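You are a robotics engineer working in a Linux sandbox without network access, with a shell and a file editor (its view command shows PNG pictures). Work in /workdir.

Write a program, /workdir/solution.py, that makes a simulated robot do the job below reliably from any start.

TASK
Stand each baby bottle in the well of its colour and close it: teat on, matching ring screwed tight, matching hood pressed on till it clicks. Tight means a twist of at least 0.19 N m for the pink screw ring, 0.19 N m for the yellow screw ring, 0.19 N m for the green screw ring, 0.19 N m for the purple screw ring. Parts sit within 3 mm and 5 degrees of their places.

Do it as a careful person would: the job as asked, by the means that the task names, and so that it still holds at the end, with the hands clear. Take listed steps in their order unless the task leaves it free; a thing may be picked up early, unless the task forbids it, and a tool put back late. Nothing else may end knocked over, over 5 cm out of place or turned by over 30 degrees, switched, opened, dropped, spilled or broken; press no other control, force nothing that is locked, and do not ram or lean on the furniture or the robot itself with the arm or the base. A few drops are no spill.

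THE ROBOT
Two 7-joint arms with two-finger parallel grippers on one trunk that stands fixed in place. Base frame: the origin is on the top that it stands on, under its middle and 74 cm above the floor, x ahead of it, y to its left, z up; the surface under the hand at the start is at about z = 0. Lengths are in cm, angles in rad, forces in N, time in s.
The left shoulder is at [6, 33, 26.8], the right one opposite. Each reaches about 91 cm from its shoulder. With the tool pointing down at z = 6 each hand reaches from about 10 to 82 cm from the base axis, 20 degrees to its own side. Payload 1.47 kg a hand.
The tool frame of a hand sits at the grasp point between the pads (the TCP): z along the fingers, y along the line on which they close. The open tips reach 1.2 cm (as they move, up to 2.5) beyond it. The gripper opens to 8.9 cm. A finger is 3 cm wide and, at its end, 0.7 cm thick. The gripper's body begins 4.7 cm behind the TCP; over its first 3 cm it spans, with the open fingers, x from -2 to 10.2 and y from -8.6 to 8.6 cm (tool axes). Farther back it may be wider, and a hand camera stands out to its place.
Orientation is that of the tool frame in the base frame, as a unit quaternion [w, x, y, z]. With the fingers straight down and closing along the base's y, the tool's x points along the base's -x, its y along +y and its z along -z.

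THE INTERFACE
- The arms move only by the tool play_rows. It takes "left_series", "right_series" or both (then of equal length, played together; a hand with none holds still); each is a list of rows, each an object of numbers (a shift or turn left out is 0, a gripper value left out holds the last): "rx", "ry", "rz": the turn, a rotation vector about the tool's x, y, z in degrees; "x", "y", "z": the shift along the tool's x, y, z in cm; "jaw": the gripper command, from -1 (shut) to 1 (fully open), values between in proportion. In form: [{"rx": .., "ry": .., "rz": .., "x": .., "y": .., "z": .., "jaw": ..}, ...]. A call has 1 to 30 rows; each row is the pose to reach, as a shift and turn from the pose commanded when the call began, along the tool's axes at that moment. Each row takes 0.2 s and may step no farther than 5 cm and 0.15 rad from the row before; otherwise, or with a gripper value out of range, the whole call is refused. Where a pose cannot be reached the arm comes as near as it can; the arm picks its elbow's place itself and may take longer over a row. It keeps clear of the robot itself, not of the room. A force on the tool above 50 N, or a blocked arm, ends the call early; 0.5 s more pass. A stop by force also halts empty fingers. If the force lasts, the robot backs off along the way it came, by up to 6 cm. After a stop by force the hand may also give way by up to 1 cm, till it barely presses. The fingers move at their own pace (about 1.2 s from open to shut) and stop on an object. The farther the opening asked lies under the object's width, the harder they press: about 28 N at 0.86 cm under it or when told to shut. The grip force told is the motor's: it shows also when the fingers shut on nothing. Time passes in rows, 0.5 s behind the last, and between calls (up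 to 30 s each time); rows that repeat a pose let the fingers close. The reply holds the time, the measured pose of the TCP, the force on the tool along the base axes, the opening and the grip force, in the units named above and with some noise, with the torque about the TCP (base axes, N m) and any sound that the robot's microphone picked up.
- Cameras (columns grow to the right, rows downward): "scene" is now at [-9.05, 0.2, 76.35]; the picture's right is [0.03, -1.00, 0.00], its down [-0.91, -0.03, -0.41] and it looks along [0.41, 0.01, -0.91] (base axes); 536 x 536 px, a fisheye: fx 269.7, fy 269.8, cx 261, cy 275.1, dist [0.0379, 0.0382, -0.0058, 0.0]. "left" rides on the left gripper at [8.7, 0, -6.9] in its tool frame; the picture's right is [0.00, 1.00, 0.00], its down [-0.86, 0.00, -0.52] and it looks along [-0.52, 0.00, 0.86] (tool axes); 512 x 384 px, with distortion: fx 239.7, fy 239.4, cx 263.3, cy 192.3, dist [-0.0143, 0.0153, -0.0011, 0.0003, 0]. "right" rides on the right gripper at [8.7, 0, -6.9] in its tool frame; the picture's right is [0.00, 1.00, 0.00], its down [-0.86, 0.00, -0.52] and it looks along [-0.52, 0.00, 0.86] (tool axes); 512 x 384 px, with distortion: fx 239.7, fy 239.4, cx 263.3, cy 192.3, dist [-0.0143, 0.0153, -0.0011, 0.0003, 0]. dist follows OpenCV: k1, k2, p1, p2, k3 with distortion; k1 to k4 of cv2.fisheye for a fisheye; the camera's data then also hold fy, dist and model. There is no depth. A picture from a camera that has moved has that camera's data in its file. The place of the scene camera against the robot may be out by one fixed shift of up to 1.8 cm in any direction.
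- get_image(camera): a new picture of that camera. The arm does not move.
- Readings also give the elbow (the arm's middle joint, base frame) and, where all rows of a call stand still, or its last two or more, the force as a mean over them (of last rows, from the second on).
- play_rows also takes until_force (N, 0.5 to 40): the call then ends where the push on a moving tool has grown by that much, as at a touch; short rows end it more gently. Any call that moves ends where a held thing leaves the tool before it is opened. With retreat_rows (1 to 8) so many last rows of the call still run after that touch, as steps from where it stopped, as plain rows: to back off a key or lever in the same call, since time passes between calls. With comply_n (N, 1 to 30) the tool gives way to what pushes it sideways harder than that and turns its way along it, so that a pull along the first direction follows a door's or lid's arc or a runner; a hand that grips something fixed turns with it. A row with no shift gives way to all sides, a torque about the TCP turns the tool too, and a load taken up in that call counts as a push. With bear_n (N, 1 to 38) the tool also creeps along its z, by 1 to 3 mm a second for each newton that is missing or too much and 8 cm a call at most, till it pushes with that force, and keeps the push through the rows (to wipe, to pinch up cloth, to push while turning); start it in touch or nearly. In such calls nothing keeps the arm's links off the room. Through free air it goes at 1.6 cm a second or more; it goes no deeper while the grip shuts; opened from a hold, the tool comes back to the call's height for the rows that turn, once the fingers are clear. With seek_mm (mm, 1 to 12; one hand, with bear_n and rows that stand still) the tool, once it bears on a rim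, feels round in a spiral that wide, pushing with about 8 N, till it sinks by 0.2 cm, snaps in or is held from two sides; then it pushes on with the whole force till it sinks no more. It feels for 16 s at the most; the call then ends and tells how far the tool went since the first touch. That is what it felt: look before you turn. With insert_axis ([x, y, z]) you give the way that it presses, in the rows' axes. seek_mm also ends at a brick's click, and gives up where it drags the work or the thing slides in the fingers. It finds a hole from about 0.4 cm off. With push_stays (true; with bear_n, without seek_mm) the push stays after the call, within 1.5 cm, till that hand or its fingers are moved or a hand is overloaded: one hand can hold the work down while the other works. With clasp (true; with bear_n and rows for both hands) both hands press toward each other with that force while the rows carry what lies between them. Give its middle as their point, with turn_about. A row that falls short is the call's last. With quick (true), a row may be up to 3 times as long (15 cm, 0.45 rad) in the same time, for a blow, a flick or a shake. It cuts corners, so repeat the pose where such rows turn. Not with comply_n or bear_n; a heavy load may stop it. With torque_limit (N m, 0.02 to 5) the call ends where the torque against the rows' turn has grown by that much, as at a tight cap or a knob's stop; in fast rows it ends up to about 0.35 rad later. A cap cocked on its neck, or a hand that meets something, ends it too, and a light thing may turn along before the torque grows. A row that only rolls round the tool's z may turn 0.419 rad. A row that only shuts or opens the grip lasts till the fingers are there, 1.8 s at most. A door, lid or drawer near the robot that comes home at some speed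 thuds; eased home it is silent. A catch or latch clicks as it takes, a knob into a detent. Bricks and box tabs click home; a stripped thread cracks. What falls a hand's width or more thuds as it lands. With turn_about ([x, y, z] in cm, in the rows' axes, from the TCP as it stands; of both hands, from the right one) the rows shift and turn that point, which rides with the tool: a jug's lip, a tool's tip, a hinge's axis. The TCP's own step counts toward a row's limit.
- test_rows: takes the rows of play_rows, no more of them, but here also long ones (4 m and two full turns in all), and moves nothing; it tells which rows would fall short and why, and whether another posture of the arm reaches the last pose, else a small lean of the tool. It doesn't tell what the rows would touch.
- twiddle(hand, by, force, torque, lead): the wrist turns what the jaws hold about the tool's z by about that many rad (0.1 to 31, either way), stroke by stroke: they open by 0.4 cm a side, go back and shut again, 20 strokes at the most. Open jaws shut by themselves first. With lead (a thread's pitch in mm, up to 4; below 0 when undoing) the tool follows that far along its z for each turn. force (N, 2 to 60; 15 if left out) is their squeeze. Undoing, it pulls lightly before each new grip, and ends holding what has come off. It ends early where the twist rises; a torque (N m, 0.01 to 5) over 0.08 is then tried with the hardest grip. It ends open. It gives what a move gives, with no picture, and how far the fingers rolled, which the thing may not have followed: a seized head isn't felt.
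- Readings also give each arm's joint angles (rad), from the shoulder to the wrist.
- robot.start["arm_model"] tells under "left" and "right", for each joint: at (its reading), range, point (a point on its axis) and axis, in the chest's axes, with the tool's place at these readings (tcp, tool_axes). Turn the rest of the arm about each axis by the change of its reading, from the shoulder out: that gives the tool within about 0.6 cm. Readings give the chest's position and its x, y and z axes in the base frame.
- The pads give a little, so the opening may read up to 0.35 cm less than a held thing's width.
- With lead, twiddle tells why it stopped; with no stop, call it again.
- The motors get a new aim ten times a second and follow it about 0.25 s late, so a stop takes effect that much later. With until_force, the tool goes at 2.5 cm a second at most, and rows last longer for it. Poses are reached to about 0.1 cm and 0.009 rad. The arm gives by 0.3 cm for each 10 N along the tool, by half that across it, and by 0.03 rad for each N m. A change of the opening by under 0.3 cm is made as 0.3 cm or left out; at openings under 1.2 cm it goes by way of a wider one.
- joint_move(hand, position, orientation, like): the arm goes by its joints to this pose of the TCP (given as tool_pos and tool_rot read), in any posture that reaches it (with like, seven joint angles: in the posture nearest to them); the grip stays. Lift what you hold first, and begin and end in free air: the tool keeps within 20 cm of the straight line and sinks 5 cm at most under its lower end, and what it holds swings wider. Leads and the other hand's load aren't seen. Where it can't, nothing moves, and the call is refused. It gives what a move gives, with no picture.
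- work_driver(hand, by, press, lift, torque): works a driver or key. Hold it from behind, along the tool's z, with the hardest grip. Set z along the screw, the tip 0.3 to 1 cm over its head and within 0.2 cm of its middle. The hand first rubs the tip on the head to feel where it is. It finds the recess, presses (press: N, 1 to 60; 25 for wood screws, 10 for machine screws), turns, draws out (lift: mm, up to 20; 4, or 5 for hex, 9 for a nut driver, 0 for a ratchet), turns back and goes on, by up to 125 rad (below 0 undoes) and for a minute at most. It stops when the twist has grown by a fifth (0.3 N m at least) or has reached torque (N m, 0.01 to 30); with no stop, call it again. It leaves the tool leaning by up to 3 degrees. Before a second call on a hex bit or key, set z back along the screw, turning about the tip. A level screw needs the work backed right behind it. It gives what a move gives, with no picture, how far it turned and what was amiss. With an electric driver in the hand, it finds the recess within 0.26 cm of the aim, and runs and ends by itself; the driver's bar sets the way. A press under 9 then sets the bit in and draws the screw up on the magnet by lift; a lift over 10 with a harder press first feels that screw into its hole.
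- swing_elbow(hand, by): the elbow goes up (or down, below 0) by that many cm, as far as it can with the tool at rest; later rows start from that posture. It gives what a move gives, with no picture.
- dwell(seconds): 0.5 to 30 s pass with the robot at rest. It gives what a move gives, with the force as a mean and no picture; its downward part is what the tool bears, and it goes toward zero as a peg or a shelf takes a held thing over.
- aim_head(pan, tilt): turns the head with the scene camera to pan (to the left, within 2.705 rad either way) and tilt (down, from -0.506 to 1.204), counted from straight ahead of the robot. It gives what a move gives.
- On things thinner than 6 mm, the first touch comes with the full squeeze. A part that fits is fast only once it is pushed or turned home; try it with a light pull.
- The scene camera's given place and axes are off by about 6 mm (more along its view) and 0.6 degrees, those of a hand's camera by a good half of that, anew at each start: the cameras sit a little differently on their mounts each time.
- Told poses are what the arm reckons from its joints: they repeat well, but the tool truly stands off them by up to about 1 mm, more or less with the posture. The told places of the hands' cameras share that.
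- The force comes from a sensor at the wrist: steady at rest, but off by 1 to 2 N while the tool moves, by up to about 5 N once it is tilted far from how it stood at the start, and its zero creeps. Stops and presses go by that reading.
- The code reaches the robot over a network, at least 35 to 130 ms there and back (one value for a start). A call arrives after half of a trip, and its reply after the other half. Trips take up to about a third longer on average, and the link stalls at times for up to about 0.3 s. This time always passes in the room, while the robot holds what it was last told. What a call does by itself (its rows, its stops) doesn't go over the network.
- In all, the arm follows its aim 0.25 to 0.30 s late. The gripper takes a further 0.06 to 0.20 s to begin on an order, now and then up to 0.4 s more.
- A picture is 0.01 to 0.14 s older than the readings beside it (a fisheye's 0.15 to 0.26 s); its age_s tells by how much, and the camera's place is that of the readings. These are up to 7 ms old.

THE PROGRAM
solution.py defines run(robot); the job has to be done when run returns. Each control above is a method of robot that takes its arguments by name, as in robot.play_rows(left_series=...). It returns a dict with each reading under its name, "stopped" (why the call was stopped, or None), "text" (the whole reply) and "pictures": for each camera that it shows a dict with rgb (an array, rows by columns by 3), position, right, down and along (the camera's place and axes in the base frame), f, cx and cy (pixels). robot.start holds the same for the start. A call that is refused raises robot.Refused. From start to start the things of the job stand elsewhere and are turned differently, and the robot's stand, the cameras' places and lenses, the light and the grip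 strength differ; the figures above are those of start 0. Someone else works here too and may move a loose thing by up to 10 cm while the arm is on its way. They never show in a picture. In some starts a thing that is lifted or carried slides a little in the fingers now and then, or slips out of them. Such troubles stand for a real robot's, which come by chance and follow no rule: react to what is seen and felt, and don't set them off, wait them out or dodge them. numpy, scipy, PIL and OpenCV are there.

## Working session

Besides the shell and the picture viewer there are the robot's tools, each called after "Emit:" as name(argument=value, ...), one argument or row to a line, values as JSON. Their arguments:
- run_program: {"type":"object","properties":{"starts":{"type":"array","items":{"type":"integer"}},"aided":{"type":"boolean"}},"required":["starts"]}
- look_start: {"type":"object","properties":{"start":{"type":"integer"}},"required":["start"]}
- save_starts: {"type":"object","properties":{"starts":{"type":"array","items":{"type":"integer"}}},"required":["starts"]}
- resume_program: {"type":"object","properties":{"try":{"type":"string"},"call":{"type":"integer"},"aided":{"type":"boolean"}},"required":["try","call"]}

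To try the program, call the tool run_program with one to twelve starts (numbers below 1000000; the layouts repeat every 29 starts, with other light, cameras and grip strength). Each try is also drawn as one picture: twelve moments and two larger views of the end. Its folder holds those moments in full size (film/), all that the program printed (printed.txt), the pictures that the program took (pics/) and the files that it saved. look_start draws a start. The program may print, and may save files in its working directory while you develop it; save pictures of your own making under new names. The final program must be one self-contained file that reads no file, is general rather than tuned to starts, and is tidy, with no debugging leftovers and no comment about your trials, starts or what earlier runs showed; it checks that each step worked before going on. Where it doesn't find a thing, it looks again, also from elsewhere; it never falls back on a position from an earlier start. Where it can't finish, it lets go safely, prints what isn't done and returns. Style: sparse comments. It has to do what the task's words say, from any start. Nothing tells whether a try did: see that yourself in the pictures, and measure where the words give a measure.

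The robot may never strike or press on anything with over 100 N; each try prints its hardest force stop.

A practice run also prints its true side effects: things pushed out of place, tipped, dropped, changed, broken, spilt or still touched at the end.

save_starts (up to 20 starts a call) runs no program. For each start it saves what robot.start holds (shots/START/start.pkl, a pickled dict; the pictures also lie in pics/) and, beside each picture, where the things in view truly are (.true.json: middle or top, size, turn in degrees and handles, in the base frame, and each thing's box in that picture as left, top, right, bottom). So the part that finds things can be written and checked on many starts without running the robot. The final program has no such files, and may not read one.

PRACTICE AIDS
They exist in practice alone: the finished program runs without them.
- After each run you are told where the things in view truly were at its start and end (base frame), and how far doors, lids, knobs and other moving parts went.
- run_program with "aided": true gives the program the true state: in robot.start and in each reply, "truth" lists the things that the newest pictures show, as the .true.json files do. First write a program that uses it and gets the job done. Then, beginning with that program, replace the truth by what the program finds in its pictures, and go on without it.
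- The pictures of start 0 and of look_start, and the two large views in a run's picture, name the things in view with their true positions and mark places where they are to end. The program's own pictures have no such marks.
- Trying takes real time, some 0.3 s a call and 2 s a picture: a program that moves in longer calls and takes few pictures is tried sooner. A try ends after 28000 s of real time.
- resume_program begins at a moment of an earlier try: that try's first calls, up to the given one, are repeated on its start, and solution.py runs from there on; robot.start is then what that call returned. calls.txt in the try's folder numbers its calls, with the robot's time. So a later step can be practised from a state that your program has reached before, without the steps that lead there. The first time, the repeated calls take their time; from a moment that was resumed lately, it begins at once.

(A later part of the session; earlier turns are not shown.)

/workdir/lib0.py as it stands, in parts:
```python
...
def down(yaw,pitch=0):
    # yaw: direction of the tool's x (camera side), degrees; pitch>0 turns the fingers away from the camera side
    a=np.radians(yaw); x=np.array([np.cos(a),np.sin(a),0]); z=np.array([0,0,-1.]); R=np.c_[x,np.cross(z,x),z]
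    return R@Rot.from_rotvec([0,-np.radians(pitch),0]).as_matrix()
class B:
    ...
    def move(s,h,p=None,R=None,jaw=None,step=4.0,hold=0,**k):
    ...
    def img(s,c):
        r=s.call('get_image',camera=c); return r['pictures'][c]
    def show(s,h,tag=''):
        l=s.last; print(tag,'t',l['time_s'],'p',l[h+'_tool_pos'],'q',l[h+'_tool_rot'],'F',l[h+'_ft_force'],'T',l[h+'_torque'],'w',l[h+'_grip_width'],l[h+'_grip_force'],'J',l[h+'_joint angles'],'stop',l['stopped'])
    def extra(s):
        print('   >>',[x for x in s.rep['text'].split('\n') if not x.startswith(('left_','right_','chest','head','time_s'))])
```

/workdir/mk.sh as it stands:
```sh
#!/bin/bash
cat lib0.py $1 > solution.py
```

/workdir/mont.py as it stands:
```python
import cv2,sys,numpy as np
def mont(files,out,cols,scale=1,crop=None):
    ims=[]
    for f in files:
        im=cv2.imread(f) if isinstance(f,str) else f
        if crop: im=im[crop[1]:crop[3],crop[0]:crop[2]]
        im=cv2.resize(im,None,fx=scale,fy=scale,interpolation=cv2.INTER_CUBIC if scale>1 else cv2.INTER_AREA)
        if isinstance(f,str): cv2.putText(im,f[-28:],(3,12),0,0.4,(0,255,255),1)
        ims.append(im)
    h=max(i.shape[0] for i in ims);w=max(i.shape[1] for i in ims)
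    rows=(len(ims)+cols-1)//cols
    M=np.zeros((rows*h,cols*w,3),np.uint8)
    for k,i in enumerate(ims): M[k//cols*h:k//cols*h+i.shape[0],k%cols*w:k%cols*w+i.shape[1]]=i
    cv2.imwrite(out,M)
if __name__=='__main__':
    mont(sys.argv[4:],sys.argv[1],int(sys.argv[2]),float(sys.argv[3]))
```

Emit:
run_program(
  starts=[0],
  aided=true,
)

```text
start 0: the program ran to its end; ended at 15 s after 18 calls; force stops 0; side effects: none; picture: runs/004_start0/film.png
truly, at the start (base frame, cm): pink baby bottle middle [52.7, -27.6, 5.8], turned 43.0 degrees; bottle teat middle [21.4, 38.7, 2.2], turned -135.0 degrees; yellow baby bottle middle [32.6, 26.2, 5.8], turned -28.0 degrees; bottle teat middle [18.7, -21.4, 2.2], turned -134.0 degrees; green baby bottle middle [9.5, -11.4, 5.8], turned 1.0 degrees; bottle teat middle [33.0, -10.7, 2.2], turned -52.0 degrees; purple baby bottle middle [41.8, 19.4, 5.8], turned 0.0 degrees; bottle teat middle [8.3, 18.9, 2.2], turned 135.0 degrees; pink screw ring middle [35.6, -20.5, 0.9], turned 109.0 degrees; pink bottle hood middle [32.7, 14.9, 2.3], turned -77.0 degrees; yellow screw ring middle [30.2, -42.7, 0.9], turned 113.0 degrees; yellow bottle hood middle [42.4, 6.7, 2.3], turned -77.0 degrees; green screw ring middle [34.3, 2.3, 0.9], turned -90.0 degrees; green bottle hood middle [42.3, -48.3, 2.3], turned 76.0 degrees; purple screw ring middle [17.9, 28.8, 0.9], turned 16.0 degrees; purple bottle hood middle [43.0, -3.4, 2.3], turned -75.0 degrees
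truly, at the end (base frame, cm): pink baby bottle middle [52.7, -27.6, 5.8], turned 43.0 degrees; bottle teat middle [21.4, 38.7, 2.2], turned -135.0 degrees; yellow baby bottle middle [32.6, 26.2, 5.8], turned -28.0 degrees; bottle teat middle [18.7, -21.4, 2.2], turned -134.0 degrees; green baby bottle middle [9.5, -11.4, 5.8], turned 1.0 degrees; bottle teat middle [33.0, -10.7, 2.2], turned -52.0 degrees; purple baby bottle middle [41.8, 19.4, 5.8], turned 0.0 degrees; bottle teat middle [8.3, 18.9, 2.2], turned 135.0 degrees; pink screw ring middle [35.6, -20.5, 0.9], turned 109.0 degrees; pink bottle hood middle [32.7, 14.9, 2.3], turned -77.0 degrees; yellow screw ring middle [30.2, -42.7, 0.9], turned 113.0 degrees; yellow bottle hood middle [42.4, 6.7, 2.3], turned -77.0 degrees; green screw ring middle [34.3, 2.3, 0.9], turned -90.0 degrees; green bottle hood middle [42.3, -48.3, 2.3], turned 76.0 degrees; purple screw ring middle [17.9, 28.8, 0.9], turned 16.0 degrees; purple bottle hood middle [43.0, -3.4, 2.3], turned -75.0 degrees
hort: row 1 (row 1: joint 7 at its end (1 is at the shoulder); short by 26.8 cm and 0.0 rad; no clear posture reaches the last pose from here)', 'right hand would fall short': 'row 1 (row 1: joint 7 at its end (1 is at the shoulder); short by 26.8 cm and 0.0 rad; no clear posture reaches the last pose from here)', 'truth': [{'name': 'pink baby bottle', 'centre': [52.7, -27.6, 5.8], 'size': [5.4, 5.4, 11.6], 'yaw': 43.0, 'tilt': 0, 'foot_top_z': [0.0, 11.6]}, {'name': 'bottle teat', 'centre': [21.4, 38.7, 2.2], 'size': [4.2, 4.2, 4.3], 'yaw': -135.0, 'tilt': 0, 'foot_top_z': [0.0, 4.3]}, {'name': 'yellow baby bottle', 'centre': [32.6, 26.2, 5.8], 'size': [5.4, 5.4, 11.6], 'yaw': -28.0, 'tilt': 0, 'foot_top_z': [0.0, 11.6]}, {'name':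 'bottle teat', 'centre': [18.7, -21.4, 2.2], 'size': [4.2, 4.2, 4.3], 'yaw': -134.0, 'tilt': 0, 'foot_top_z': [0.0, 4.3]}, {'name': 'green baby bottle', 'centre': [9.5, -11.4, 5.8], 'size': [5.4, 5.4, 11.6], 'yaw': 1.0, 'tilt': 0, 'foot_top_z': [0.0, 11.6]}, {'name': 'bottle teat', 'centre': [33.0, -10.7, 2.2], 'size': [4.2, 4.2, 4.3], 'yaw': -52.0, 'tilt': 0, 'foot_top_z': [0.0, 4.3]}, {'name': 'purple baby bottle', 'centre': [41.8, 19.4, 5.8], 'size': [5.4, 5.4, 11.6], 'yaw': 0.0, 'tilt': 0, 'foot_top_z': [0.0, 11.6]}, {'name': 'bottle teat', 'centre': [8.3, 18.9, 2.2], 'size': [4.2, 4.2, 4.3], 'yaw': 135.0, 'tilt': 0, 'foot_top_z': [0.0, 4.3]}, {'name': 'pink screw ring', 'centre': [35.6, -20.5, 0.9], 'size': [5.6, 5.6, 1.8], 'yaw': 109.0, 'tilt': 0, 'foot_top_z': [0.0, 1.9]}, {'name': 'pink bottle hood', 'centre': [32.7, 14.9, 2.3], 'size': [5.6, 5.6, 4.5], 'yaw': -77.0, 'tilt': 0, 'foot_top_z': [0.0, 4.5]}, {'name': 'yellow screw ring', 'centre': [30.2, -42.7, 0.9], 'size': [5.6, 5.6, 1.8], 'yaw': 113.0, 'tilt': 0, 'foot_top_z': [0.0, 1.9]}, {'name': 'yellow bottle hood', 'centre': [42.4, 6.7, 2.3], 'size': [5.6, 5.6, 4.5], 'yaw': -77.0, 'tilt': 0, 'foot_top_z': [0.0, 4.5]}, {'name': 'green screw ring', 'centre': [34.3, 2.3, 0.9], 'size': [5.6, 5.6, 1.8], 'yaw': -90.0, 'tilt': 0, 'foot_top_z': [0.0, 1.9]}, {'name': 'green bottle hood', 'centre': [42.3, -48.3, 2.3], 'size': [5.6, 5.6, 4.5], 'yaw': 76.0, 'tilt': 0, 'foot_top_z': [0.0, 4.5]}, {'name': 'purple screw ring', 'centre': [17.9, 28.8, 0.9], 'size': [5.6, 5.6, 1.8], 'yaw': 16.0, 'tilt': 0, 'foot_top_z': [0.0, 1.9]}, {'name': 'purple bottle hood', 'centre': [43.0, -3.4, 2.3], 'size': [5.6, 5.6, 4.5], 'yaw': -75.0, 'tilt': 0, 'foot_top_z': [0.0, 4.5]}], 'pictures': {}}
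```

```bash
cd /workdir; ls runs/004_start0 runs/004_start0/pics; cut -c1-700 runs/004_start0/printed.txt; cat runs/004_start0/calls.txt | cut -c1-200; python3 mont.py v/a.png 3 1.25 runs/004_start0/pics/0{0[1-9],1*}_{left,right}.png 2>&1 | tail -1
```

```text
runs/004_start0:
calls.txt
film
film.png
pics
printed.txt
solution.py

runs/004_start0/pics:
000_left.json
000_left.png
000_right.json
000_right.png
000_scene.json
000_scene.png
003_left.json
003_left.png
005_left.json
005_left.png
008_left.json
008_left.png
010_left.json
010_left.png
012_right.json
012_right.png
015_right.json
015_right.png
017_right.json
017_right.png
018_scene.json
018_scene.png
['Refused', 'start']
dict_keys(['stopped', 'text', 'time_s', 'left_tool_pos', 'left_tool_rot', 'left_ft_force', 'left_torque', 'left_grip_width', 'left_grip_force', 'left_joint angles', 'left_elbow', 'right_tool_pos', 'right_tool_rot', 'right_ft_force', 'right_torque', 'right_grip_width', 'right_grip_force', 'right_joint angles', 'right_elbow', 'chest position', 'chest axes', 'head pan, tilt', 'truth', 'pictures', 'arm_model'])
[{'name': 'pink baby bottle', 'centre': [52.7, -27.6, 5.8], 'size': [5.4, 5.4, 11.6], 'yaw': 43.0, 'tilt': 0, 'foot_top_z': [0.0, 11.6]}, {'name': 'bottle teat', 'centre': [21.4, 38.7, 2.2], 'size': [4.2, 4.2, 4.3], 'yaw': -135.0, 'tilt': 0, 'foot_top_z': [0.0, 4.3]}, {'name': 'yellow baby bottle', 'centre': [32.6, 26.2, 5.8], 'size': [5.4, 5.4, 11.6], 'yaw': -28.0, 'tilt': 0, 'foot_top_z': [0.0, 11.6]}, {'name': 'bottle teat', 'centre': [18.7, -21.4, 2.2], 'size': [4.2, 4.2, 4.3], 'yaw': -134.0, 'tilt': 0, 'foot_top_z': [0.0, 4.3]}, {'name': 'green baby bottle', 'centre': [9.5, -11.4, 5.8], 'size': [5.4, 5.4, 11.6], 'yaw': 1.0, 'tilt': 0, 'foot_top_z': [0.0, 11.6]}, {'name': 'bottle teat', 
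dict_keys(['stopped', 'text', 'time_s', 'left_tool_pos', 'left_tool_rot', 'left_ft_force', 'left_torque', 'left_grip_width', 'left_grip_force', 'left_joint angles', 'left_elbow', 'right_tool_pos', 'right_tool_rot', 'right_ft_force', 'right_torque', 'right_grip_width', 'right_grip_force', 'right_joint angles', 'right_elbow', "left joints allow a turn about the tool's z of", 'chest position', 'chest axes', 'head pan, tilt', 'truth', 'pictures']) dict_keys([])
time_s: 0.8
left_tool_pos: [35.99, 14.55, 30.05]
left_tool_rot: [0.0, 0.0, 1.0, 0.001]
left_ft_force: [0.1, 0.0, -0.2]
left_torque: [0.0, 0.01, 0.01]
left_grip_width: 8.89
left_grip_force: 0.1
left_joint angles: [1.066, -0.478, -0.415, 2.244, -0.192, 1.346, -2.405]
left_elbow: [3.4, 42.1, 55.0]
right_tool_pos: [40.66, -22.11, 25.88]
right_tool_rot: [-0.001, 0.001, 1.0, -0.001]
right_ft_force: [-0.1, 0.0, -0.3]
right_torque: [0.0, -0.01, 0.0]
right_grip_width: 8.89
right_grip_force: 0.1
right_joint angles: [1.356, -0.627, -0.855, 2.3, -0.475, 1.318, -2.405]
right_elbow: [6.8, -47.9, 52.5]
left joints allow a turn about the tool's z of: [1.745, -6.283]
chest position: [0.01, -0.02, 26.79]
chest axes: [[1.0, 0.0, 0.0], [0.0, 1.0, 0.0], [0.0, 0.0, 1.0]]
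head pan, tilt: [0.03, 1.148]
 t 2.3 p [25.92, 9.94, 22.01] q [0.001, 0.0, 1.0, 0.002] F [0.2, 0.1, -0.2] T [-0.01, 0.03, 0.01] w 8.89 0.1 J [1.119, -0.583, -0.229, 2.578, -0.141, 1.141, -2.155] stop None
taken
[{'name': 'pink baby bottle', 'centre': [52.7, -27.6, 5.8], 'size': [5.4, 5.4, 11.6], 'yaw': 43.0, 'tilt': 0, 'foot_top_z': [0.0, 11.6]}, {'name': 'bottle teat', 'centre': [21.4, 38.7, 2.2], 'size': [4.2, 4.2, 4.3], 'yaw': -135.0, 'tilt': 0, 'foot_top_z': [0.0, 4.3]}, {'name': 'yellow baby bottle', 'centre': [32.6, 26.2, 5.8], 'size': [5.4, 5.4, 11.6], 'yaw': -28.0, 'tilt': 0, 'foot_top_z': [0.0, 11.6]}, {'name': 'bottle teat', 'centre': [18.7, -21.4, 2.2], 'size': [4.2, 4.2, 4.3], 'yaw': -134.0, 'tilt': 0, 'foot_top_z': [0.0, 4.3]}, {'name': 'green baby bottle', 'centre': [9.5, -11.4, 5.8], 'size': [5.4, 5.4, 11.6], 'yaw': 1.0, 'tilt': 0, 'foot_top_z': [0.0, 11.6]}, {'name': 'bottle teat', 
 t 4.0 p [43.99, 2.96, 22.01] q [0.215, 0.0, 0.977, -0.001] F [-0.2, -0.7, 0.0] T [0.09, -0.01, 0.05] w 8.89 0.0 J [0.977, -0.133, -0.211, 2.32, -0.515, 0.696, -2.021] stop None
 t 5.9 p [25.96, 3.03, 13.98] q [0.002, 0.0, 1.0, -0.001] F [0.1, 0.0, 0.3] T [-0.01, 0.0, 0.0] w 8.89 0.1 J [1.131, -0.243, -0.148, 2.567, -0.051, 0.813, -2.117] stop None
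 t 8.8 p [32.64, 26.09, 19.99] q [0.001, 0.0, 1.0, -0.001] F [0.2, -0.2, -0.1] T [0.03, 0.03, 0.0] w 8.89 0.1 J [0.815, -0.77, -0.497, 2.693, -0.368, 1.176, -2.552] stop None
 t 10.5 p [35.63, -20.48, 8.0] q [-0.002, 0.002, 1.0, -0.002] F [-0.1, 0.2, -0.2] T [-0.03, -0.02, 0.01] w 8.89 0.1 J [1.428, -0.419, -1.1, 2.723, -0.588, 0.712, -2.302] stop None
 t 11.9 p [32.95, -12.0, 12.02] q [0.0, 0.002, 1.0, -0.002] F [-0.1, 0.0, -0.3] T [0.02, -0.02, 0.0] w 8.89 0.0 J [1.557, -0.405, -0.908, 2.63, -0.442, 0.822, -2.136] stop None
 t 14.6 p [42.28, -48.29, 9.94] q [-0.002, 0.001, 1.0, 0.002] F [0.2, -0.4, -0.3] T [0.06, 0.04, -0.01] w 8.89 0.0 J [1.148, -0.682, -1.511, 2.428, -0.862, 0.976, -2.902] stop None
{'stopped': None, 'text': 'right hand would fall short: row 1, 2 (row 1: joint 2, 7 at its end (1 is at the shoulder); short by 5.0 cm and 0.0 rad; no clear posture reaches the last pose from here)', 'right hand would fall short': 'row 1, 2 (row 1: joint 2, 7 at its end (1 is at the shoulder); short by 5.0 cm and 0.0 rad; no clear posture reaches the last pose from here)', 'truth': [{'name': 'pink baby bottle', 'centre': [52.7, -27.6, 5.8], 'size': [5.4, 5.4, 11.6], 'yaw': 43.0, 'tilt': 0, 'foot_top_z': [0.0, 11.6]}, {'name': 'bottle teat', 'centre': [21.4, 38.7, 2.2], 'size': [4.2, 4.2, 4.3], 'yaw': -135.0, 'tilt': 0, 'foot_top_z': [0.0, 4.3]}, {'name': 'yellow baby bottle', 'centre': [32.6
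{'stopped': None, 'text': 'right hand would fall short: row 1 (row 1: joint 7 at its end (1 is at the shoulder); short by 26.8 cm and 0.0 rad; no clear posture reaches the last pose from here)', 'right hand would fall short': 'row 1 (row 1: joint 7 at its end (1 is at the shoulder); short by 26.8 cm and 0.0 rad; no clear posture reaches the last pose from here)', 'truth': [{'name': 'pink baby bottle', 'centre': [52.7, -27.6, 5.8], 'size': [5.4, 5.4, 11.6], 'yaw': 43.0, 'tilt': 0, 'foot_top_z': [0.0, 11.6]}, {'name': 'bottle teat', 'centre': [21.4, 38.7, 2.2], 'size': [4.2, 4.2, 4.3], 'yaw': -135.0, 'tilt': 0, 'foot_top_z': [0.0, 4.3]}, {'name': 'yellow baby bottle', 'centre': [32.6, 26.2, 5.
1 0.8 s play_rows
2 2.3 s play_rows
3 2.4 s get_image
4 4.0 s play_rows
5 4.1 s get_image
6 5.9 s play_rows
7 6.0 s get_image
8 8.8 s play_rows
9 8.9 s get_image
10 10.5 s play_rows
11 10.6 s get_image
12 11.9 s play_rows
13 11.9 s get_image
14 14.6 s play_rows
15 14.7 s get_image
16 14.8 s get_image
17 14.8 s test_rows
18 14.9 s test_rows
```

```bash
cd /workdir; P=runs/004_start0/pics; python3 mont.py v/a.png 2 1.8 $P/003_left.png $P/005_left.png $P/008_left.png $P/010_left.png; python3 mont.py v/b.png 2 1.8 $P/012_right.png $P/015_right.png $P/017_right.png $P/018_scene.png
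```

```text
(no output)
```

View /workdir/v/a.png

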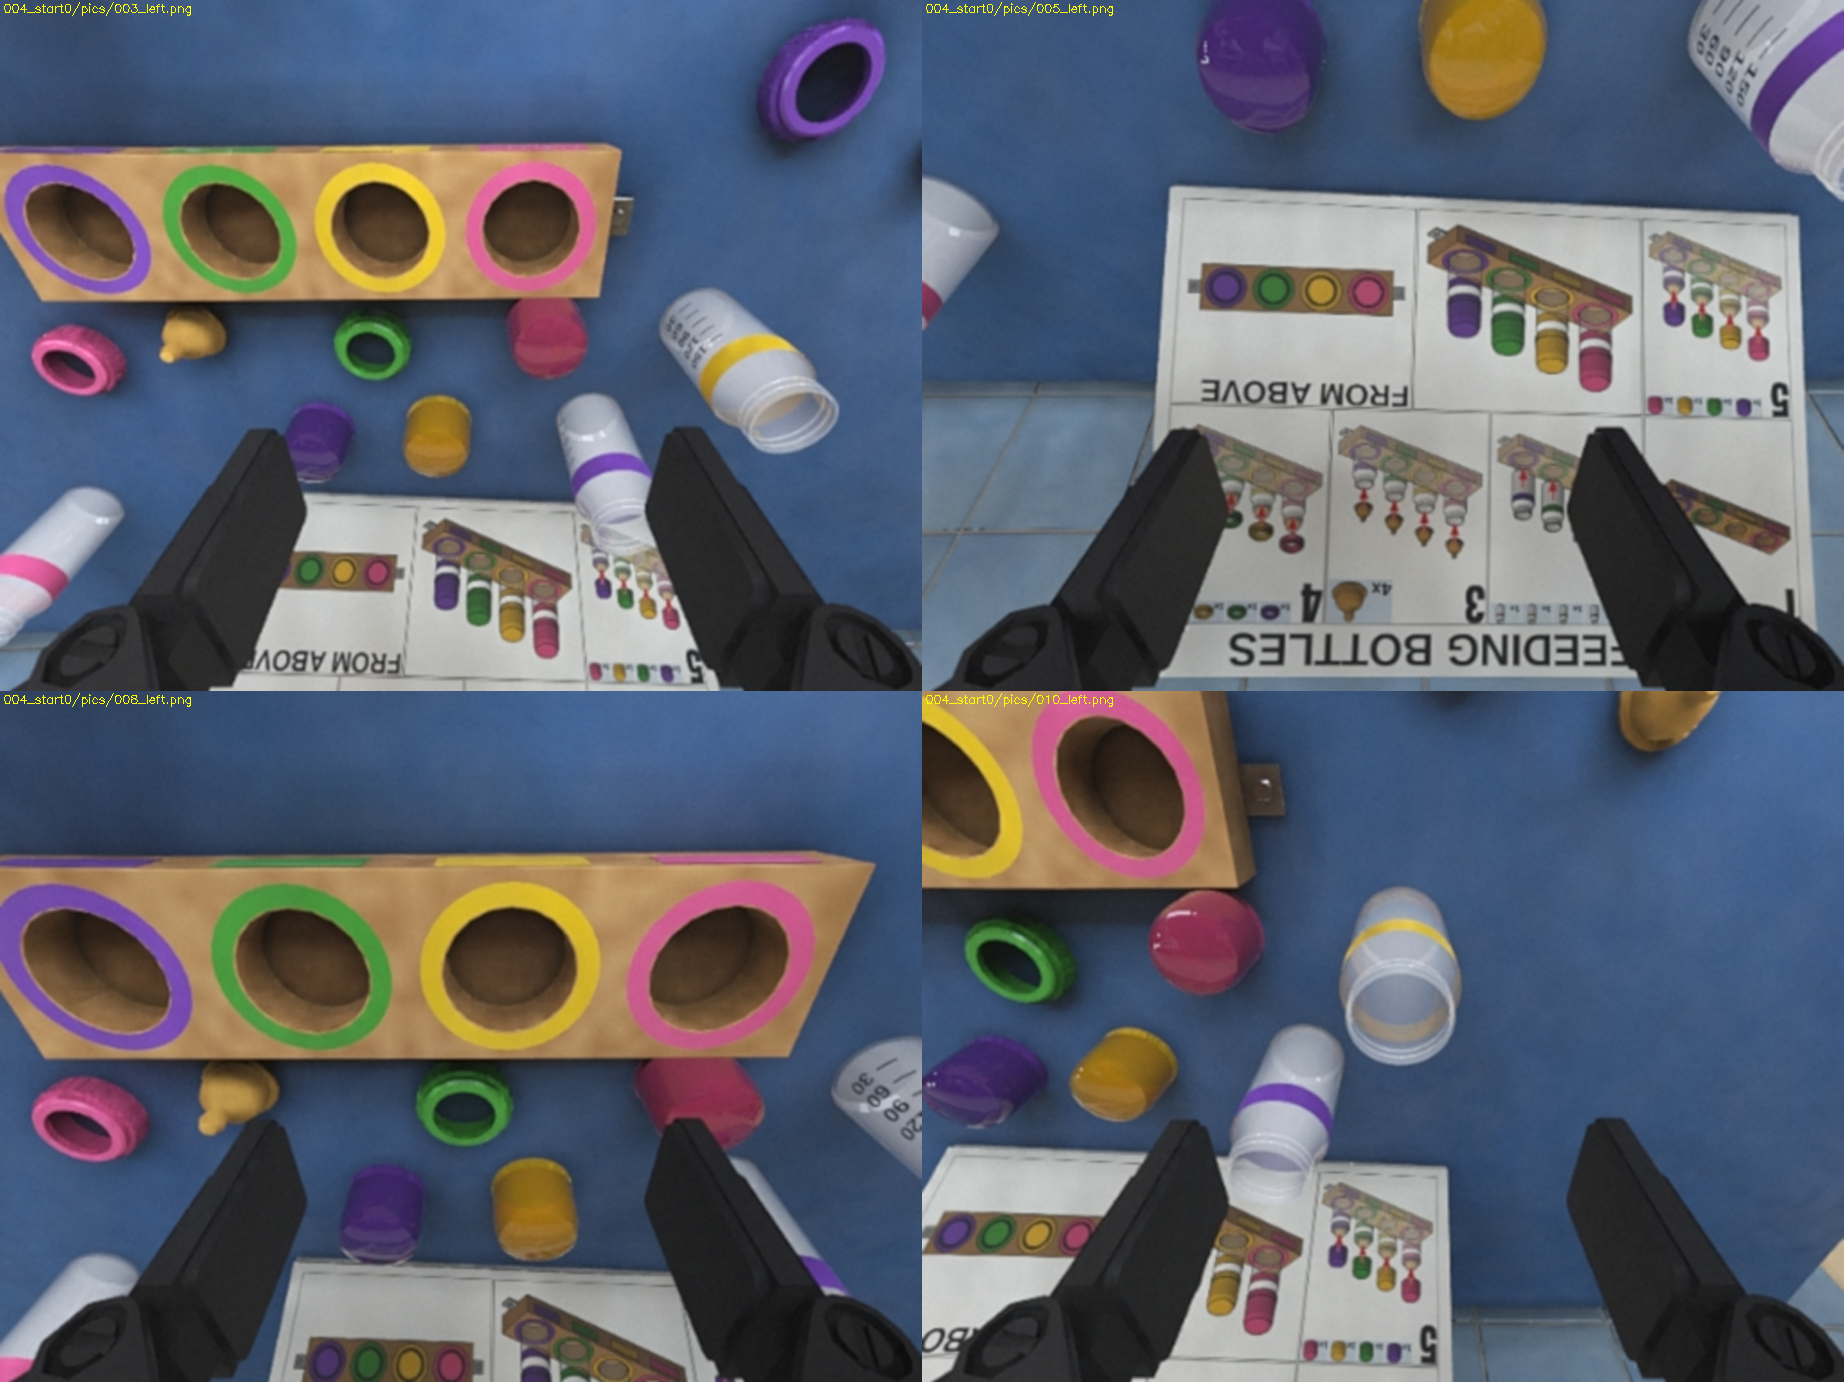

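View /workdir/v/b.png

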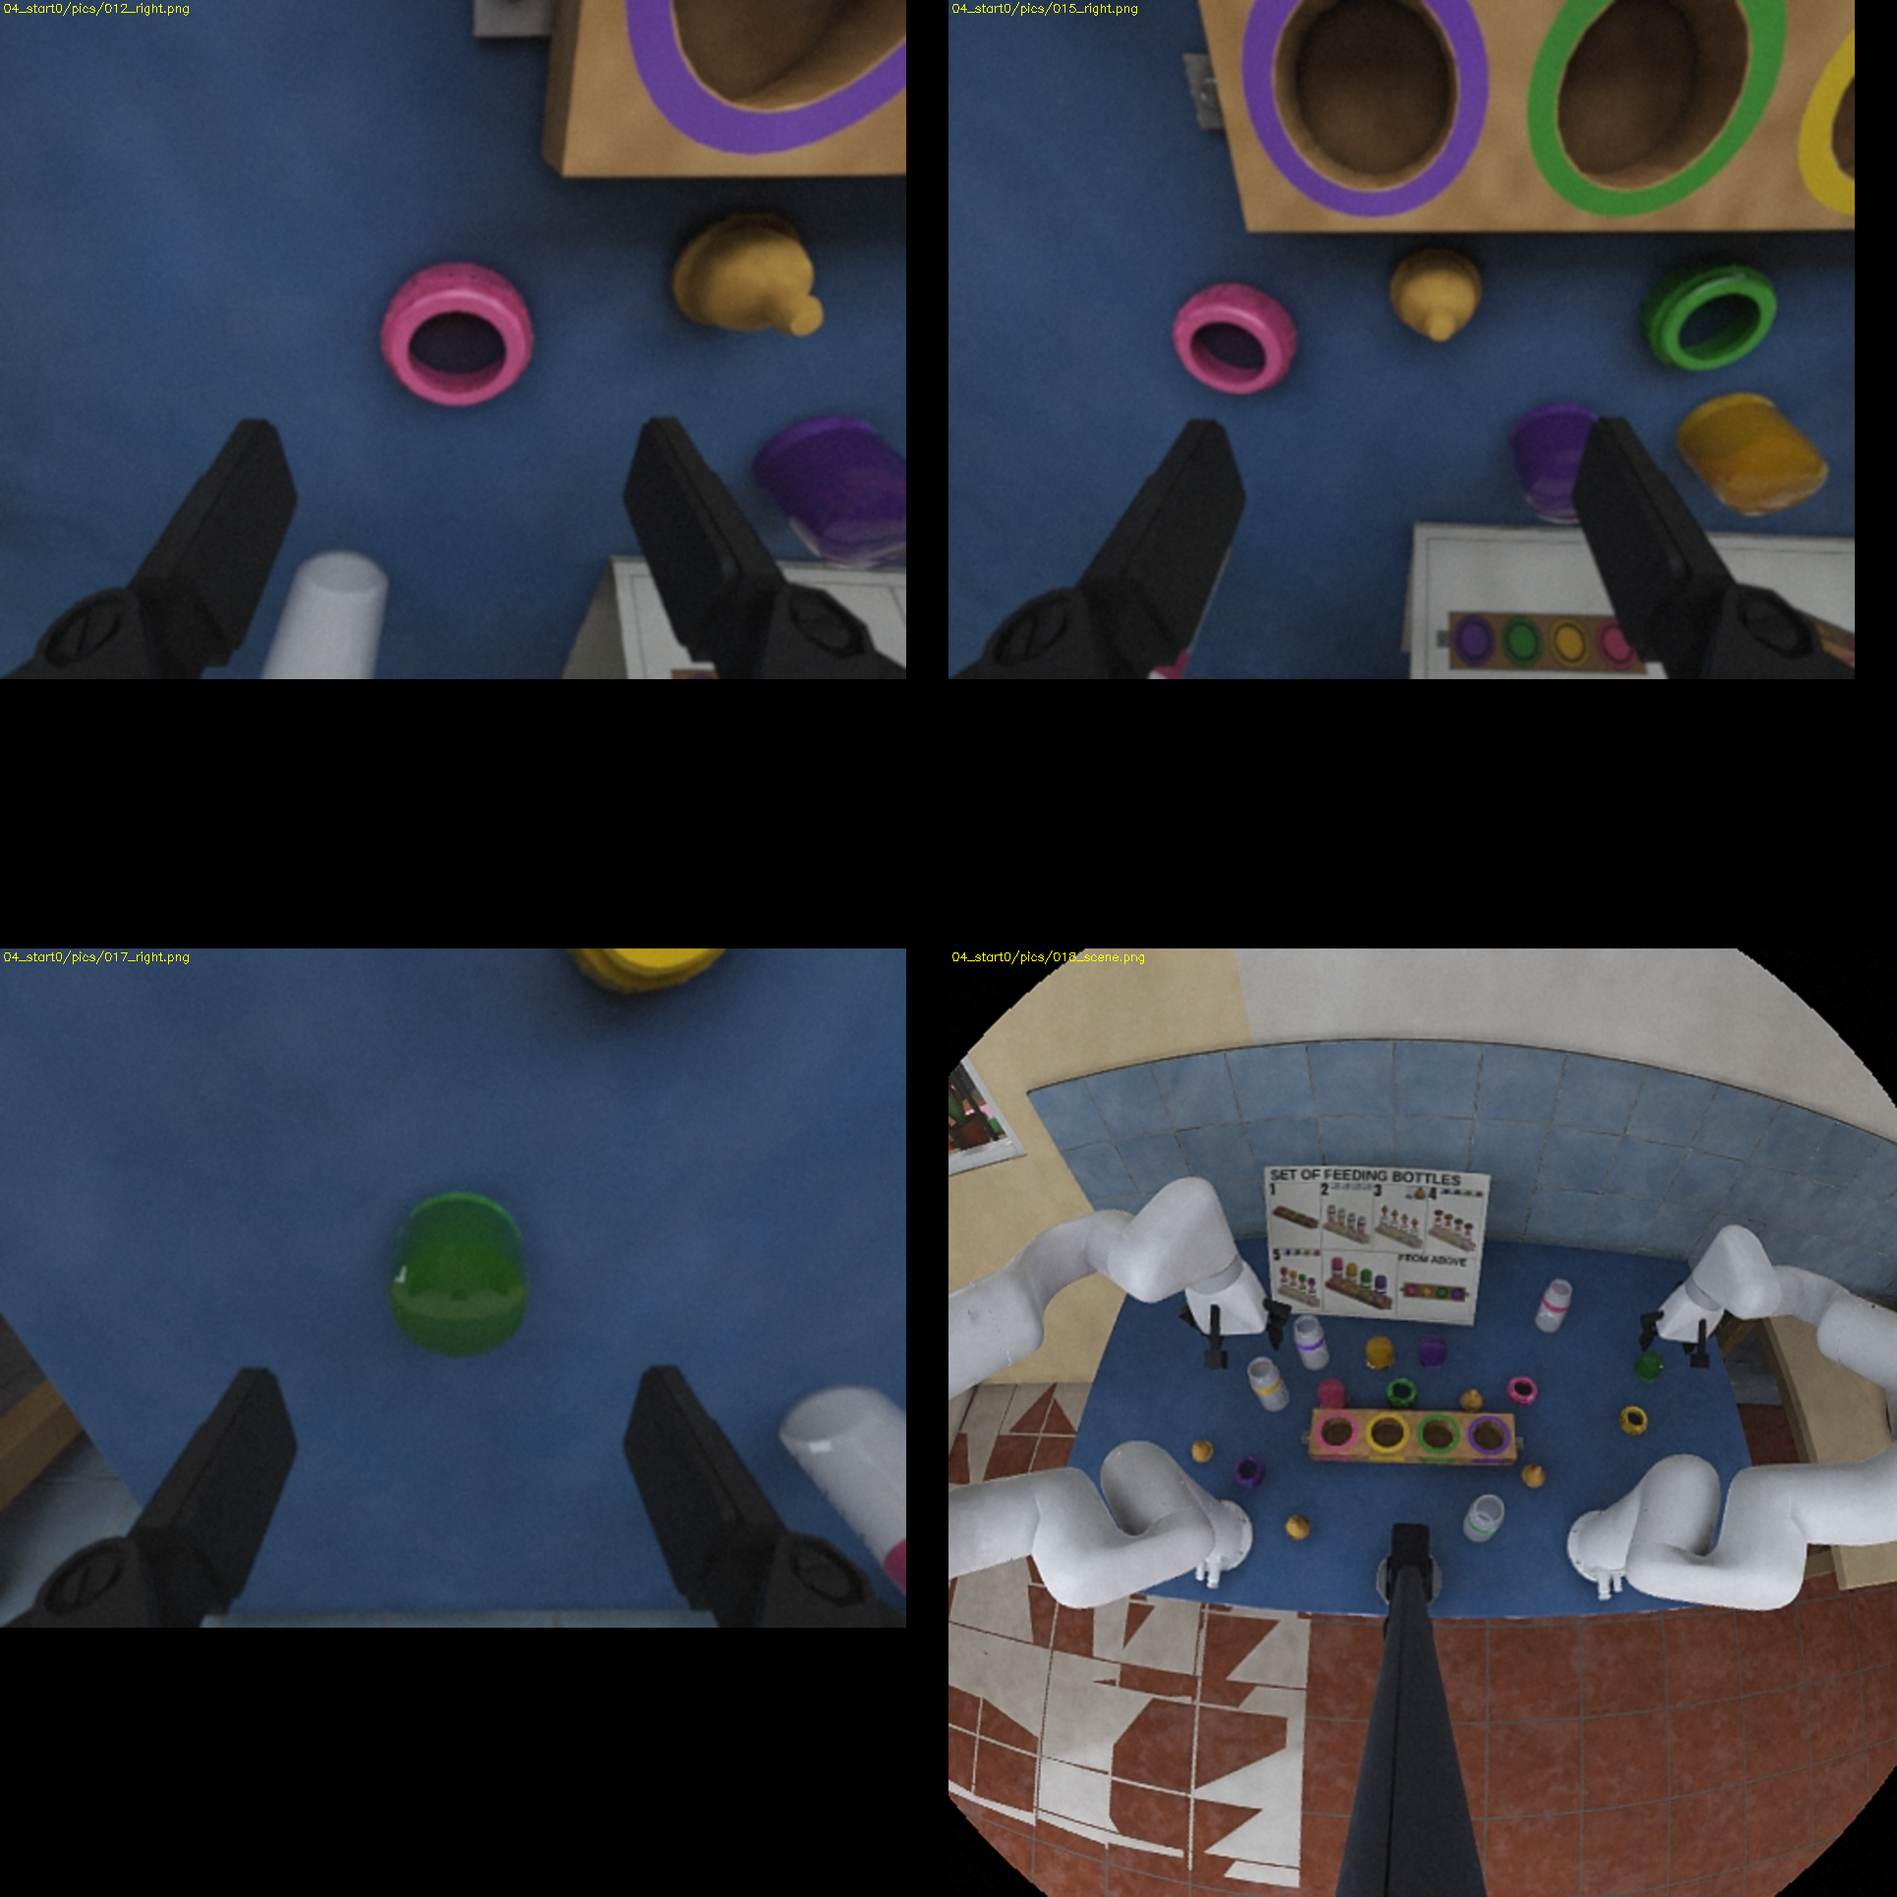

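```bash
cd /workdir; cat > cam.py <<'E'
import numpy as np, cv2, json
class Cam:
    def __init__(s,d,rgb=None):
        s.p=np.array(d['position'],float); R=np.array([d['right'],d['down'],d['along']],float)
        u,_,v=np.linalg.svd(R); s.R=u@v
        s.f=np.array([d['f'],d.get('fy',d['f'])]); s.c=np.array([d['cx'],d['cy']]); s.k=np.array(d['dist'],float); s.fish=d['model']=='fisheye'
        s.rgb=d.get('rgb',rgb)
    def proj(s,P):
        q=(np.asarray(P,float)-s.p)@s.R.T
        if s.fish:
            r=np.hypot(q[...,0],q[...,1])+1e-9; t=np.arctan2(r,q[...,2]); t2=t*t; k=s.k
            m=q[...,:2]*(t*(1+t2*(k[0]+t2*(k[1]+t2*(k[2]+t2*k[3]))))/r)[...,None]
        else:
            z=np.maximum(q[...,2],1e-3); x=q[...,0]/z; y=q[...,1]/z; r2=x*x+y*y; k=s.k; g=1+r2*(k[0]+r2*(k[1]+r2*k[4]))
            m=np.stack([x*g+2*k[2]*x*y+k[3]*(r2+2*x*x),y*g+k[2]*(r2+2*y*y)+2*k[3]*x*y],-1)
        return m*s.f+s.c
    def rays(s,uv):
        uv=np.asarray(uv,float).reshape(-1,1,2); K=np.array([[s.f[0],0,s.c[0]],[0,s.f[1],s.c[1]],[0,0,1]])
        m=(cv2.fisheye.undistortPoints(uv,K,s.k) if s.fish else cv2.undistortPoints(uv,K,s.k)).reshape(-1,2)
        d=np.c_[m,np.ones(len(m))]@s.R; return d/np.linalg.norm(d,axis=1)[:,None]
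    def plane(s,uv,z):
        d=s.rays(uv); return s.p+d*((z-s.p[2])/d[:,2])[:,None]
def load(f):
    return Cam(json.load(open(f+'.json')),cv2.imread(f+'.png')[...,::-1].copy())
E
cat > t1.py <<'E'
from cam import *
P='runs/004_start0/pics/'
from scipy.optimize import least_squares
for f in ['003_left','008_left','015_right','010_left','018_scene']:
    c=load(P+f); hsv=cv2.cvtColor(c.rgb,cv2.COLOR_RGB2HSV)
    for name,(lo,hi) in dict(pink=(155,175),yellow=(20,30),green=(45,70),purple=(125,142)).items():
        m=((hsv[...,0]>=lo)&(hsv[...,0]<=hi)&(hsv[...,1]>(170 if name=='yellow' else 90))).astype(np.uint8)
        cs,h=cv2.findContours(m,cv2.RETR_CCOMP,cv2.CHAIN_APPROX_NONE)
        if not cs: continue
        k=max(range(len(cs)),key=lambda i:cv2.contourArea(cs[i])); 
        if h[0][k][2]<0: continue
        kids=[i for i in range(len(cs)) if h[0][i][3]==k]; j=max(kids,key=lambda i:cv2.contourArea(cs[i]))
        out=[]
        for z in (3,4,5):
          for cc in (cs[k],cs[j]):
            p=c.plane(cc.reshape(-1,2),z)[:,:2]
            r=least_squares(lambda x:np.linalg.norm(p-x[:2],axis=1)-x[2],[*p.mean(0),3],loss='soft_l1',f_scale=.05); out.append(r.x.round(2))
        print(f,name,*out)
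E
python3 t1.py
```

```text
003_left pink [24.72 13.34  3.82] [24.79 13.35  3.02] [24.43 13.21  3.67] [24.5  13.22  2.9 ] [24.14 13.08  3.52] [24.21 13.09  2.78]
003_left yellow [24.77  4.28  3.79] [24.84  4.23  3.05] [24.48  4.5   3.64] [24.54  4.45  2.94] [24.19  4.72  3.5 ] [24.25  4.67  2.82]
003_left green [24.83 -4.76  3.77] [24.9  -4.8   3.05] [24.54 -4.19  3.62] [24.61 -4.23  2.93] [24.25 -3.63  3.48] [24.31 -3.66  2.81]
003_left purple [ 24.89 -13.78   3.76] [ 24.95 -13.82   3.04] [ 24.59 -12.86   3.61] [ 24.65 -12.9    2.92] [ 24.29 -11.95   3.47] [ 24.35 -11.98   2.8 ]
008_left pink [24.77 13.75  3.9 ] [24.82 13.77  3.08] [24.35 13.15  3.69] [24.4  13.17  2.9 ] [23.93 12.55  3.47] [23.98 12.56  2.73]
008_left yellow [24.81  4.53  3.88] [24.89  4.51  3.1 ] [24.38  4.44  3.66] [24.46  4.43  2.93] [23.96  4.36  3.44] [24.03  4.35  2.75]
008_left green [24.88 -4.66  3.86] [24.94 -4.68  3.09] [24.45 -4.23  3.64] [24.51 -4.25  2.91] [24.02 -3.8   3.42] [24.08 -3.82  2.74]
008_left purple [ 24.93 -13.8    3.84] [ 24.98 -13.84   3.08] [ 24.5  -12.86   3.62] [ 24.55 -12.9    2.91] [ 24.07 -11.91   3.41] [ 24.11 -11.95   2.73]
015_right pink [ 33.95 -20.03   2.75] [ 34.28 -20.15   1.14] [ 33.34 -19.52   2.58] [ 33.65 -19.63   1.06] [ 32.73 -19.02   2.4 ] [ 33.02 -19.12   0.99]
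015_right yellow [33.97  8.88  8.04] [39.86  6.59  0.26] [33.36  7.57  7.53] [38.88  5.42  0.25] [32.76  6.25  7.01] [37.9   4.26  0.23]
010_left pink [24.61 12.76  3.83] [24.64 12.73  3.01] [24.58 13.32  3.67] [24.61 13.29  2.89] [24.55 13.88  3.51] [24.58 13.85  2.76]
010_left yellow [24.89  3.93  3.47] [23.15  6.26  0.13] [24.85  4.86  3.32] [23.18  7.09  0.12] [24.81  5.79  3.17] [23.21  7.93  0.12]
010_left green [33.28  4.01  2.84] [33.42  3.46  1.3 ] [32.88  4.94  2.72] [33.02  4.41  1.25] [32.49  5.86  2.6 ] [32.62  5.35  1.19]
010_left purple [41.92 -2.7   4.15] [42.8  -6.23  0.67] [41.16 -1.49  3.98] [42.01 -4.87  0.65] [40.41 -0.28  3.8 ] [41.21 -3.51  0.62]
018_scene pink [24.54 13.87  3.46] [24.74 13.86  2.85] [24.08 13.68  3.41] [24.28 13.68  2.81] [23.63 13.5   3.37] [23.82 13.49  2.77]
018_scene green [24.52 -3.39  3.36] [24.67 -3.53  2.98] [24.06 -3.34  3.31] [24.21 -3.48  2.94] [23.6  -3.29  3.26] [23.75 -3.42  2.9 ]
018_scene purple [ 24.53 -12.06   3.36] [ 24.64 -12.14   2.99] [ 24.07 -11.9    3.31] [ 24.18 -11.97   2.95] [ 23.61 -11.73   3.27] [ 23.72 -11.8    2.91]
```

```bash
cd /workdir; cat >> lib0.py <<'E'
    def truth(s,name):
        return [(t['centre'],t['yaw'],t['tilt']) for t in s.rep.get('truth',[]) if name in t['name']]
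def J(w): return w/8.9*2-1
E
cat > e2.py <<'E'
def run(robot):
    b=B(robot); L='left';Rr='right'
    b.move(Rr,[40,-22,25],down(-90)); 
    # finger reach
    b.move(Rr,[44,-36,14]); b.move(Rr,[44,-37,4],down(-180+0.01),jaw=J(6))
    for w in (0,1.2,3,4.2,5.5,7,8.9):
        b.move(Rr,[43,-37,3.2],jaw=J(w),hold=6); b.move(Rr,[43,-37,0.5],step=0.2,until_force=3); b.show(Rr,f'touch {w}'); b.move(Rr,[43,-37,3.2])
    b.move(Rr,[40,-30,22],down(-90)); b.move(Rr,[24.45,-5,19],down(-90,55)); b.show(Rr)
    b.move(L,[32.6,26.2,20],down(135)); b.move(L,[32.6,26.2,8.5],jaw=J(7.5),hold=2); b.img(L)
    b.move(L,jaw=J(4.5),hold=4); b.show(L,'grip'); b.extra(); b.img(L)
    b.move(L,[32.6,26.2,17],hold=2); b.show(L,'lift');  b.img(L); print(b.truth('yellow baby'))
    b.move(L,[24.45,4.48,17],down(90),hold=2); b.img(Rr); print(b.truth('yellow baby')); b.show(L)
    b.move(L,[24.45,4.48,13.5]); b.move(L,[24.45,4.48,8],step=0.5,until_force=8); b.show(L,'down'); b.extra(); b.img(Rr); print(b.truth('yellow baby'))
    b.move(L,None,down(80),torque_limit=0.5); b.show(L,'turn'); b.extra(); print(b.truth('yellow baby'))
    b.move(L,jaw=1,hold=3);  b.move(L,[24.45,4.48,20],down(90)); b.img(Rr);print(b.truth('yellow baby')); b.img(L)
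E
./mk.sh e2.py
```

```text
(no output)
```

Emit:
run_program(
  starts=[0],
  aided=true,
)

```text
start 0: the program ran to its end; ended at 70 s after 43 calls; force stops 0; side effects: none; picture: runs/005_start0/film.png
truly, at the start (base frame, cm): pink baby bottle middle [52.7, -27.6, 5.8], turned 43.0 degrees; bottle teat middle [21.4, 38.7, 2.2], turned -135.0 degrees; yellow baby bottle middle [32.6, 26.2, 5.8], turned -28.0 degrees; bottle teat middle [18.7, -21.4, 2.2], turned -134.0 degrees; green baby bottle middle [9.5, -11.4, 5.8], turned 1.0 degrees; bottle teat middle [33.0, -10.7, 2.2], turned -52.0 degrees; purple baby bottle middle [41.8, 19.4, 5.8], turned 0.0 degrees; bottle teat middle [8.3, 18.9, 2.2], turned 135.0 degrees; pink screw ring middle [35.6, -20.5, 0.9], turned 109.0 degrees; pink bottle hood middle [32.7, 14.9, 2.3], turned -77.0 degrees; yellow screw ring middle [30.2, -42.7, 0.9], turned 113.0 degrees; yellow bottle hood middle [42.4, 6.7, 2.3], turned -77.0 degrees; green screw ring middle [34.3, 2.3, 0.9], turned -90.0 degrees; green bottle hood middle [42.3, -48.3, 2.3], turned 76.0 degrees; purple screw ring middle [17.9, 28.8, 0.9], turned 16.0 degrees; purple bottle hood middle [43.0, -3.4, 2.3], turned -75.0 degrees
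truly, at the end (base frame, cm): pink baby bottle middle [52.7, -27.6, 5.8], turned 43.0 degrees; bottle teat middle [21.4, 38.7, 2.2], turned -135.0 degrees; yellow baby bottle middle [24.9, 4.5, 6.6], turned -85.0 degrees; bottle teat middle [18.7, -21.4, 2.2], turned -134.0 degrees; green baby bottle middle [9.5, -11.4, 5.8], turned 1.0 degrees; bottle teat middle [33.0, -10.7, 2.2], turned -52.0 degrees; purple baby bottle middle [41.8, 19.4, 5.8], turned 0.0 degrees; bottle teat middle [8.3, 18.9, 2.2], turned 135.0 degrees; pink screw ring middle [35.6, -20.5, 0.9], turned 109.0 degrees; pink bottle hood middle [32.7, 14.9, 2.3], turned -77.0 degrees; yellow screw ring middle [30.2, -42.7, 0.9], turned 113.0 degrees; yellow bottle hood middle [42.4, 6.7, 2.3], turned -77.0 degrees; green screw ring middle [34.3, 2.3, 0.9], turned -90.0 degrees; green bottle hood middle [42.3, -48.3, 2.3], turned 76.0 degrees; purple screw ring middle [17.9, 28.8, 0.9], turned 16.0 degrees; purple bottle hood middle [43.0, -3.4, 2.3], turned -75.0 degrees
ool got
touch 7 t 39.2 p [42.98, -36.98, 1.86] q [-0.002, 0.036, 0.999, -0.003] F [-0.1, -0.3, 0.4] T [0.01, 0.02, 0.0] w 6.99 0.2 J [1.499, -1.616, -1.567, 2.475, -1.597, 1.614, -2.238] stop stopped in row 9 (right hand): the force on the tool changed by as much as was asked; the commanded pose now lies on the row's line, as far along as the tool got
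touch 8.9 t 45.7 p [43.03, -37.01, 1.24] q [-0.002, 0.036, 0.999, -0.002] F [-0.1, -0.1, 0.1] T [0.05, 0.02, 0.01] w 8.89 0.1 J [1.499, -1.62, -1.587, 2.473, -1.614, 1.604, -2.241] stop stopped in row 12 (right hand): the force on the tool changed by as much as was asked; the commanded pose now lies on the row's line, as far along as the tool got
 t 51.2 p [40.65, -2.86, 12.64] q [0.4, -0.434, 0.776, 0.222] F [0.2, 0.2, -0.5] T [0.07, -0.01, 0.06] w 8.89 0.1 J [1.887, -1.827, -1.749, 2.693, -2.293, 0.873, -2.587] stop None
grip t 57.1 p [32.53, 26.26, 8.55] q [0.002, 0.383, 0.924, -0.001] F [0.5, 0.1, 0.4] T [0.0, 0.07, 0.01] w 5.15 16.4 J [1.332, -0.953, -1.197, 2.826, -1.025, 1.091, -2.927] stop None
   >> ["left joints allow a turn about the tool's z of: [0.175, -6.283]"]
lift t 58.9 p [32.53, 26.24, 16.97] q [0.002, 0.383, 0.924, -0.001] F [0.4, 0.0, -0.4] T [0.0, 0.05, -0.01] w 5.15 16.1 J [1.293, -1.07, -0.916, 2.712, -0.794, 1.351, -2.978] stop None
[([32.6, 26.2, 14.2], -28.0, 0)]
[([24.5, 4.4, 14.2], -73.0, 0)]
 t 61.2 p [24.45, 4.49, 16.94] q [0.002, 0.707, 0.708, -0.001] F [0.2, -0.1, -0.3] T [0.01, 0.03, 0.0] w 5.15 16.4 J [2.295, -0.969, -1.122, 2.513, -0.874, 1.316, -2.993] stop None
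down t 64.8 p [24.72, 4.43, 9.38] q [0.004, 0.706, 0.708, 0.002] F [3.0, 0.0, 0.2] T [-0.03, -0.18, -0.01] w 5.12 15.7 J [2.365, -0.911, -1.365, 2.597, -1.047, 1.112, -2.943] stop stopped in row 10 (left hand): the force on the tool changed by as much as was asked; the commanded pose now lies on the row's line, as far along as the tool got
   >> ["left joints allow a turn about the tool's z of: [0.175, -6.283]", "stopped in row 10 (left hand): the force on the tool changed by as much as was asked; the commanded pose now lies on the row's line, as far along as the tool got"]
[([24.7, 4.4, 6.7], -74.0, 1)]
turn t 66.0 p [24.77, 4.4, 9.44] q [0.002, 0.765, 0.644, 0.002] F [5.3, -1.7, -1.3] T [-0.11, -0.3, 0.05] w 5.12 14.9 J [2.41, -1.075, -1.374, 2.578, -1.141, 1.255, -3.054] stop None
   >> ["left joints allow a turn about the tool's z of: [0.0, -6.283]"]
[([24.8, 4.4, 6.8], -84.0, 1)]
[([24.9, 4.5, 6.6], -85.0, 0)]
```

```bash
cd /workdir; cut -c1-200 runs/005_start0/printed.txt | head -9; python3 mont.py v/a.png 3 1 runs/005_start0/pics/0[1-9]*.png
```

```text
touch 0 t 12.4 p [38.82, -23.08, 11.51] q [-0.002, 0.036, 0.999, -0.004] F [-0.4, 0.4, -0.2] T [-0.05, -0.07, 0.0] w 0.0 20.0 J [1.894, -1.665, -1.246, 2.513, -1.36, 1.845, -1.791] stop None
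touch 1.2 t 18.2 p [43.02, -37.0, 2.5] q [-0.003, 0.036, 0.999, -0.002] F [-0.3, 0.2, 0.0] T [-0.03, 0.0, 0.0] w 1.2 0.0 J [1.503, -1.648, -1.541, 2.471, -1.595, 1.656, -2.239] stop stopped in row 6 (
touch 3 t 23.2 p [42.97, -36.99, 2.49] q [-0.002, 0.036, 0.999, -0.002] F [-0.6, 0.1, -0.1] T [-0.03, -0.06, 0.0] w 2.99 0.0 J [1.501, -1.641, -1.543, 2.473, -1.593, 1.649, -2.238] stop stopped in row
touch 4.2 t 28.2 p [43.03, -36.97, 2.39] q [-0.002, 0.036, 0.999, -0.002] F [0.0, 0.0, 0.1] T [-0.01, 0.04, 0.0] w 4.21 0.0 J [1.503, -1.634, -1.546, 2.471, -1.592, 1.641, -2.238] stop stopped in row 
touch 5.5 t 33.5 p [43.03, -37.04, 2.18] q [-0.002, 0.036, 0.999, -0.002] F [-0.2, -0.4, 0.4] T [0.02, 0.01, 0.0] w 5.49 0.1 J [1.499, -1.627, -1.555, 2.473, -1.593, 1.63, -2.241] stop stopped in row 
touch 7 t 39.2 p [42.98, -36.98, 1.86] q [-0.002, 0.036, 0.999, -0.003] F [-0.1, -0.3, 0.4] T [0.01, 0.02, 0.0] w 6.99 0.2 J [1.499, -1.616, -1.567, 2.475, -1.597, 1.614, -2.238] stop stopped in row 9
touch 8.9 t 45.7 p [43.03, -37.01, 1.24] q [-0.002, 0.036, 0.999, -0.002] F [-0.1, -0.1, 0.1] T [0.05, 0.02, 0.01] w 8.89 0.1 J [1.499, -1.62, -1.587, 2.473, -1.614, 1.604, -2.241] stop stopped in row
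 t 51.2 p [40.65, -2.86, 12.64] q [0.4, -0.434, 0.776, 0.222] F [0.2, 0.2, -0.5] T [0.07, -0.01, 0.06] w 8.89 0.1 J [1.887, -1.827, -1.749, 2.693, -2.293, 0.873, -2.587] stop None
grip t 57.1 p [32.53, 26.26, 8.55] q [0.002, 0.383, 0.924, -0.001] F [0.5, 0.1, 0.4] T [0.0, 0.07, 0.01] w 5.15 16.4 J [1.332, -0.953, -1.197, 2.826, -1.025, 1.091, -2.927] stop None
```

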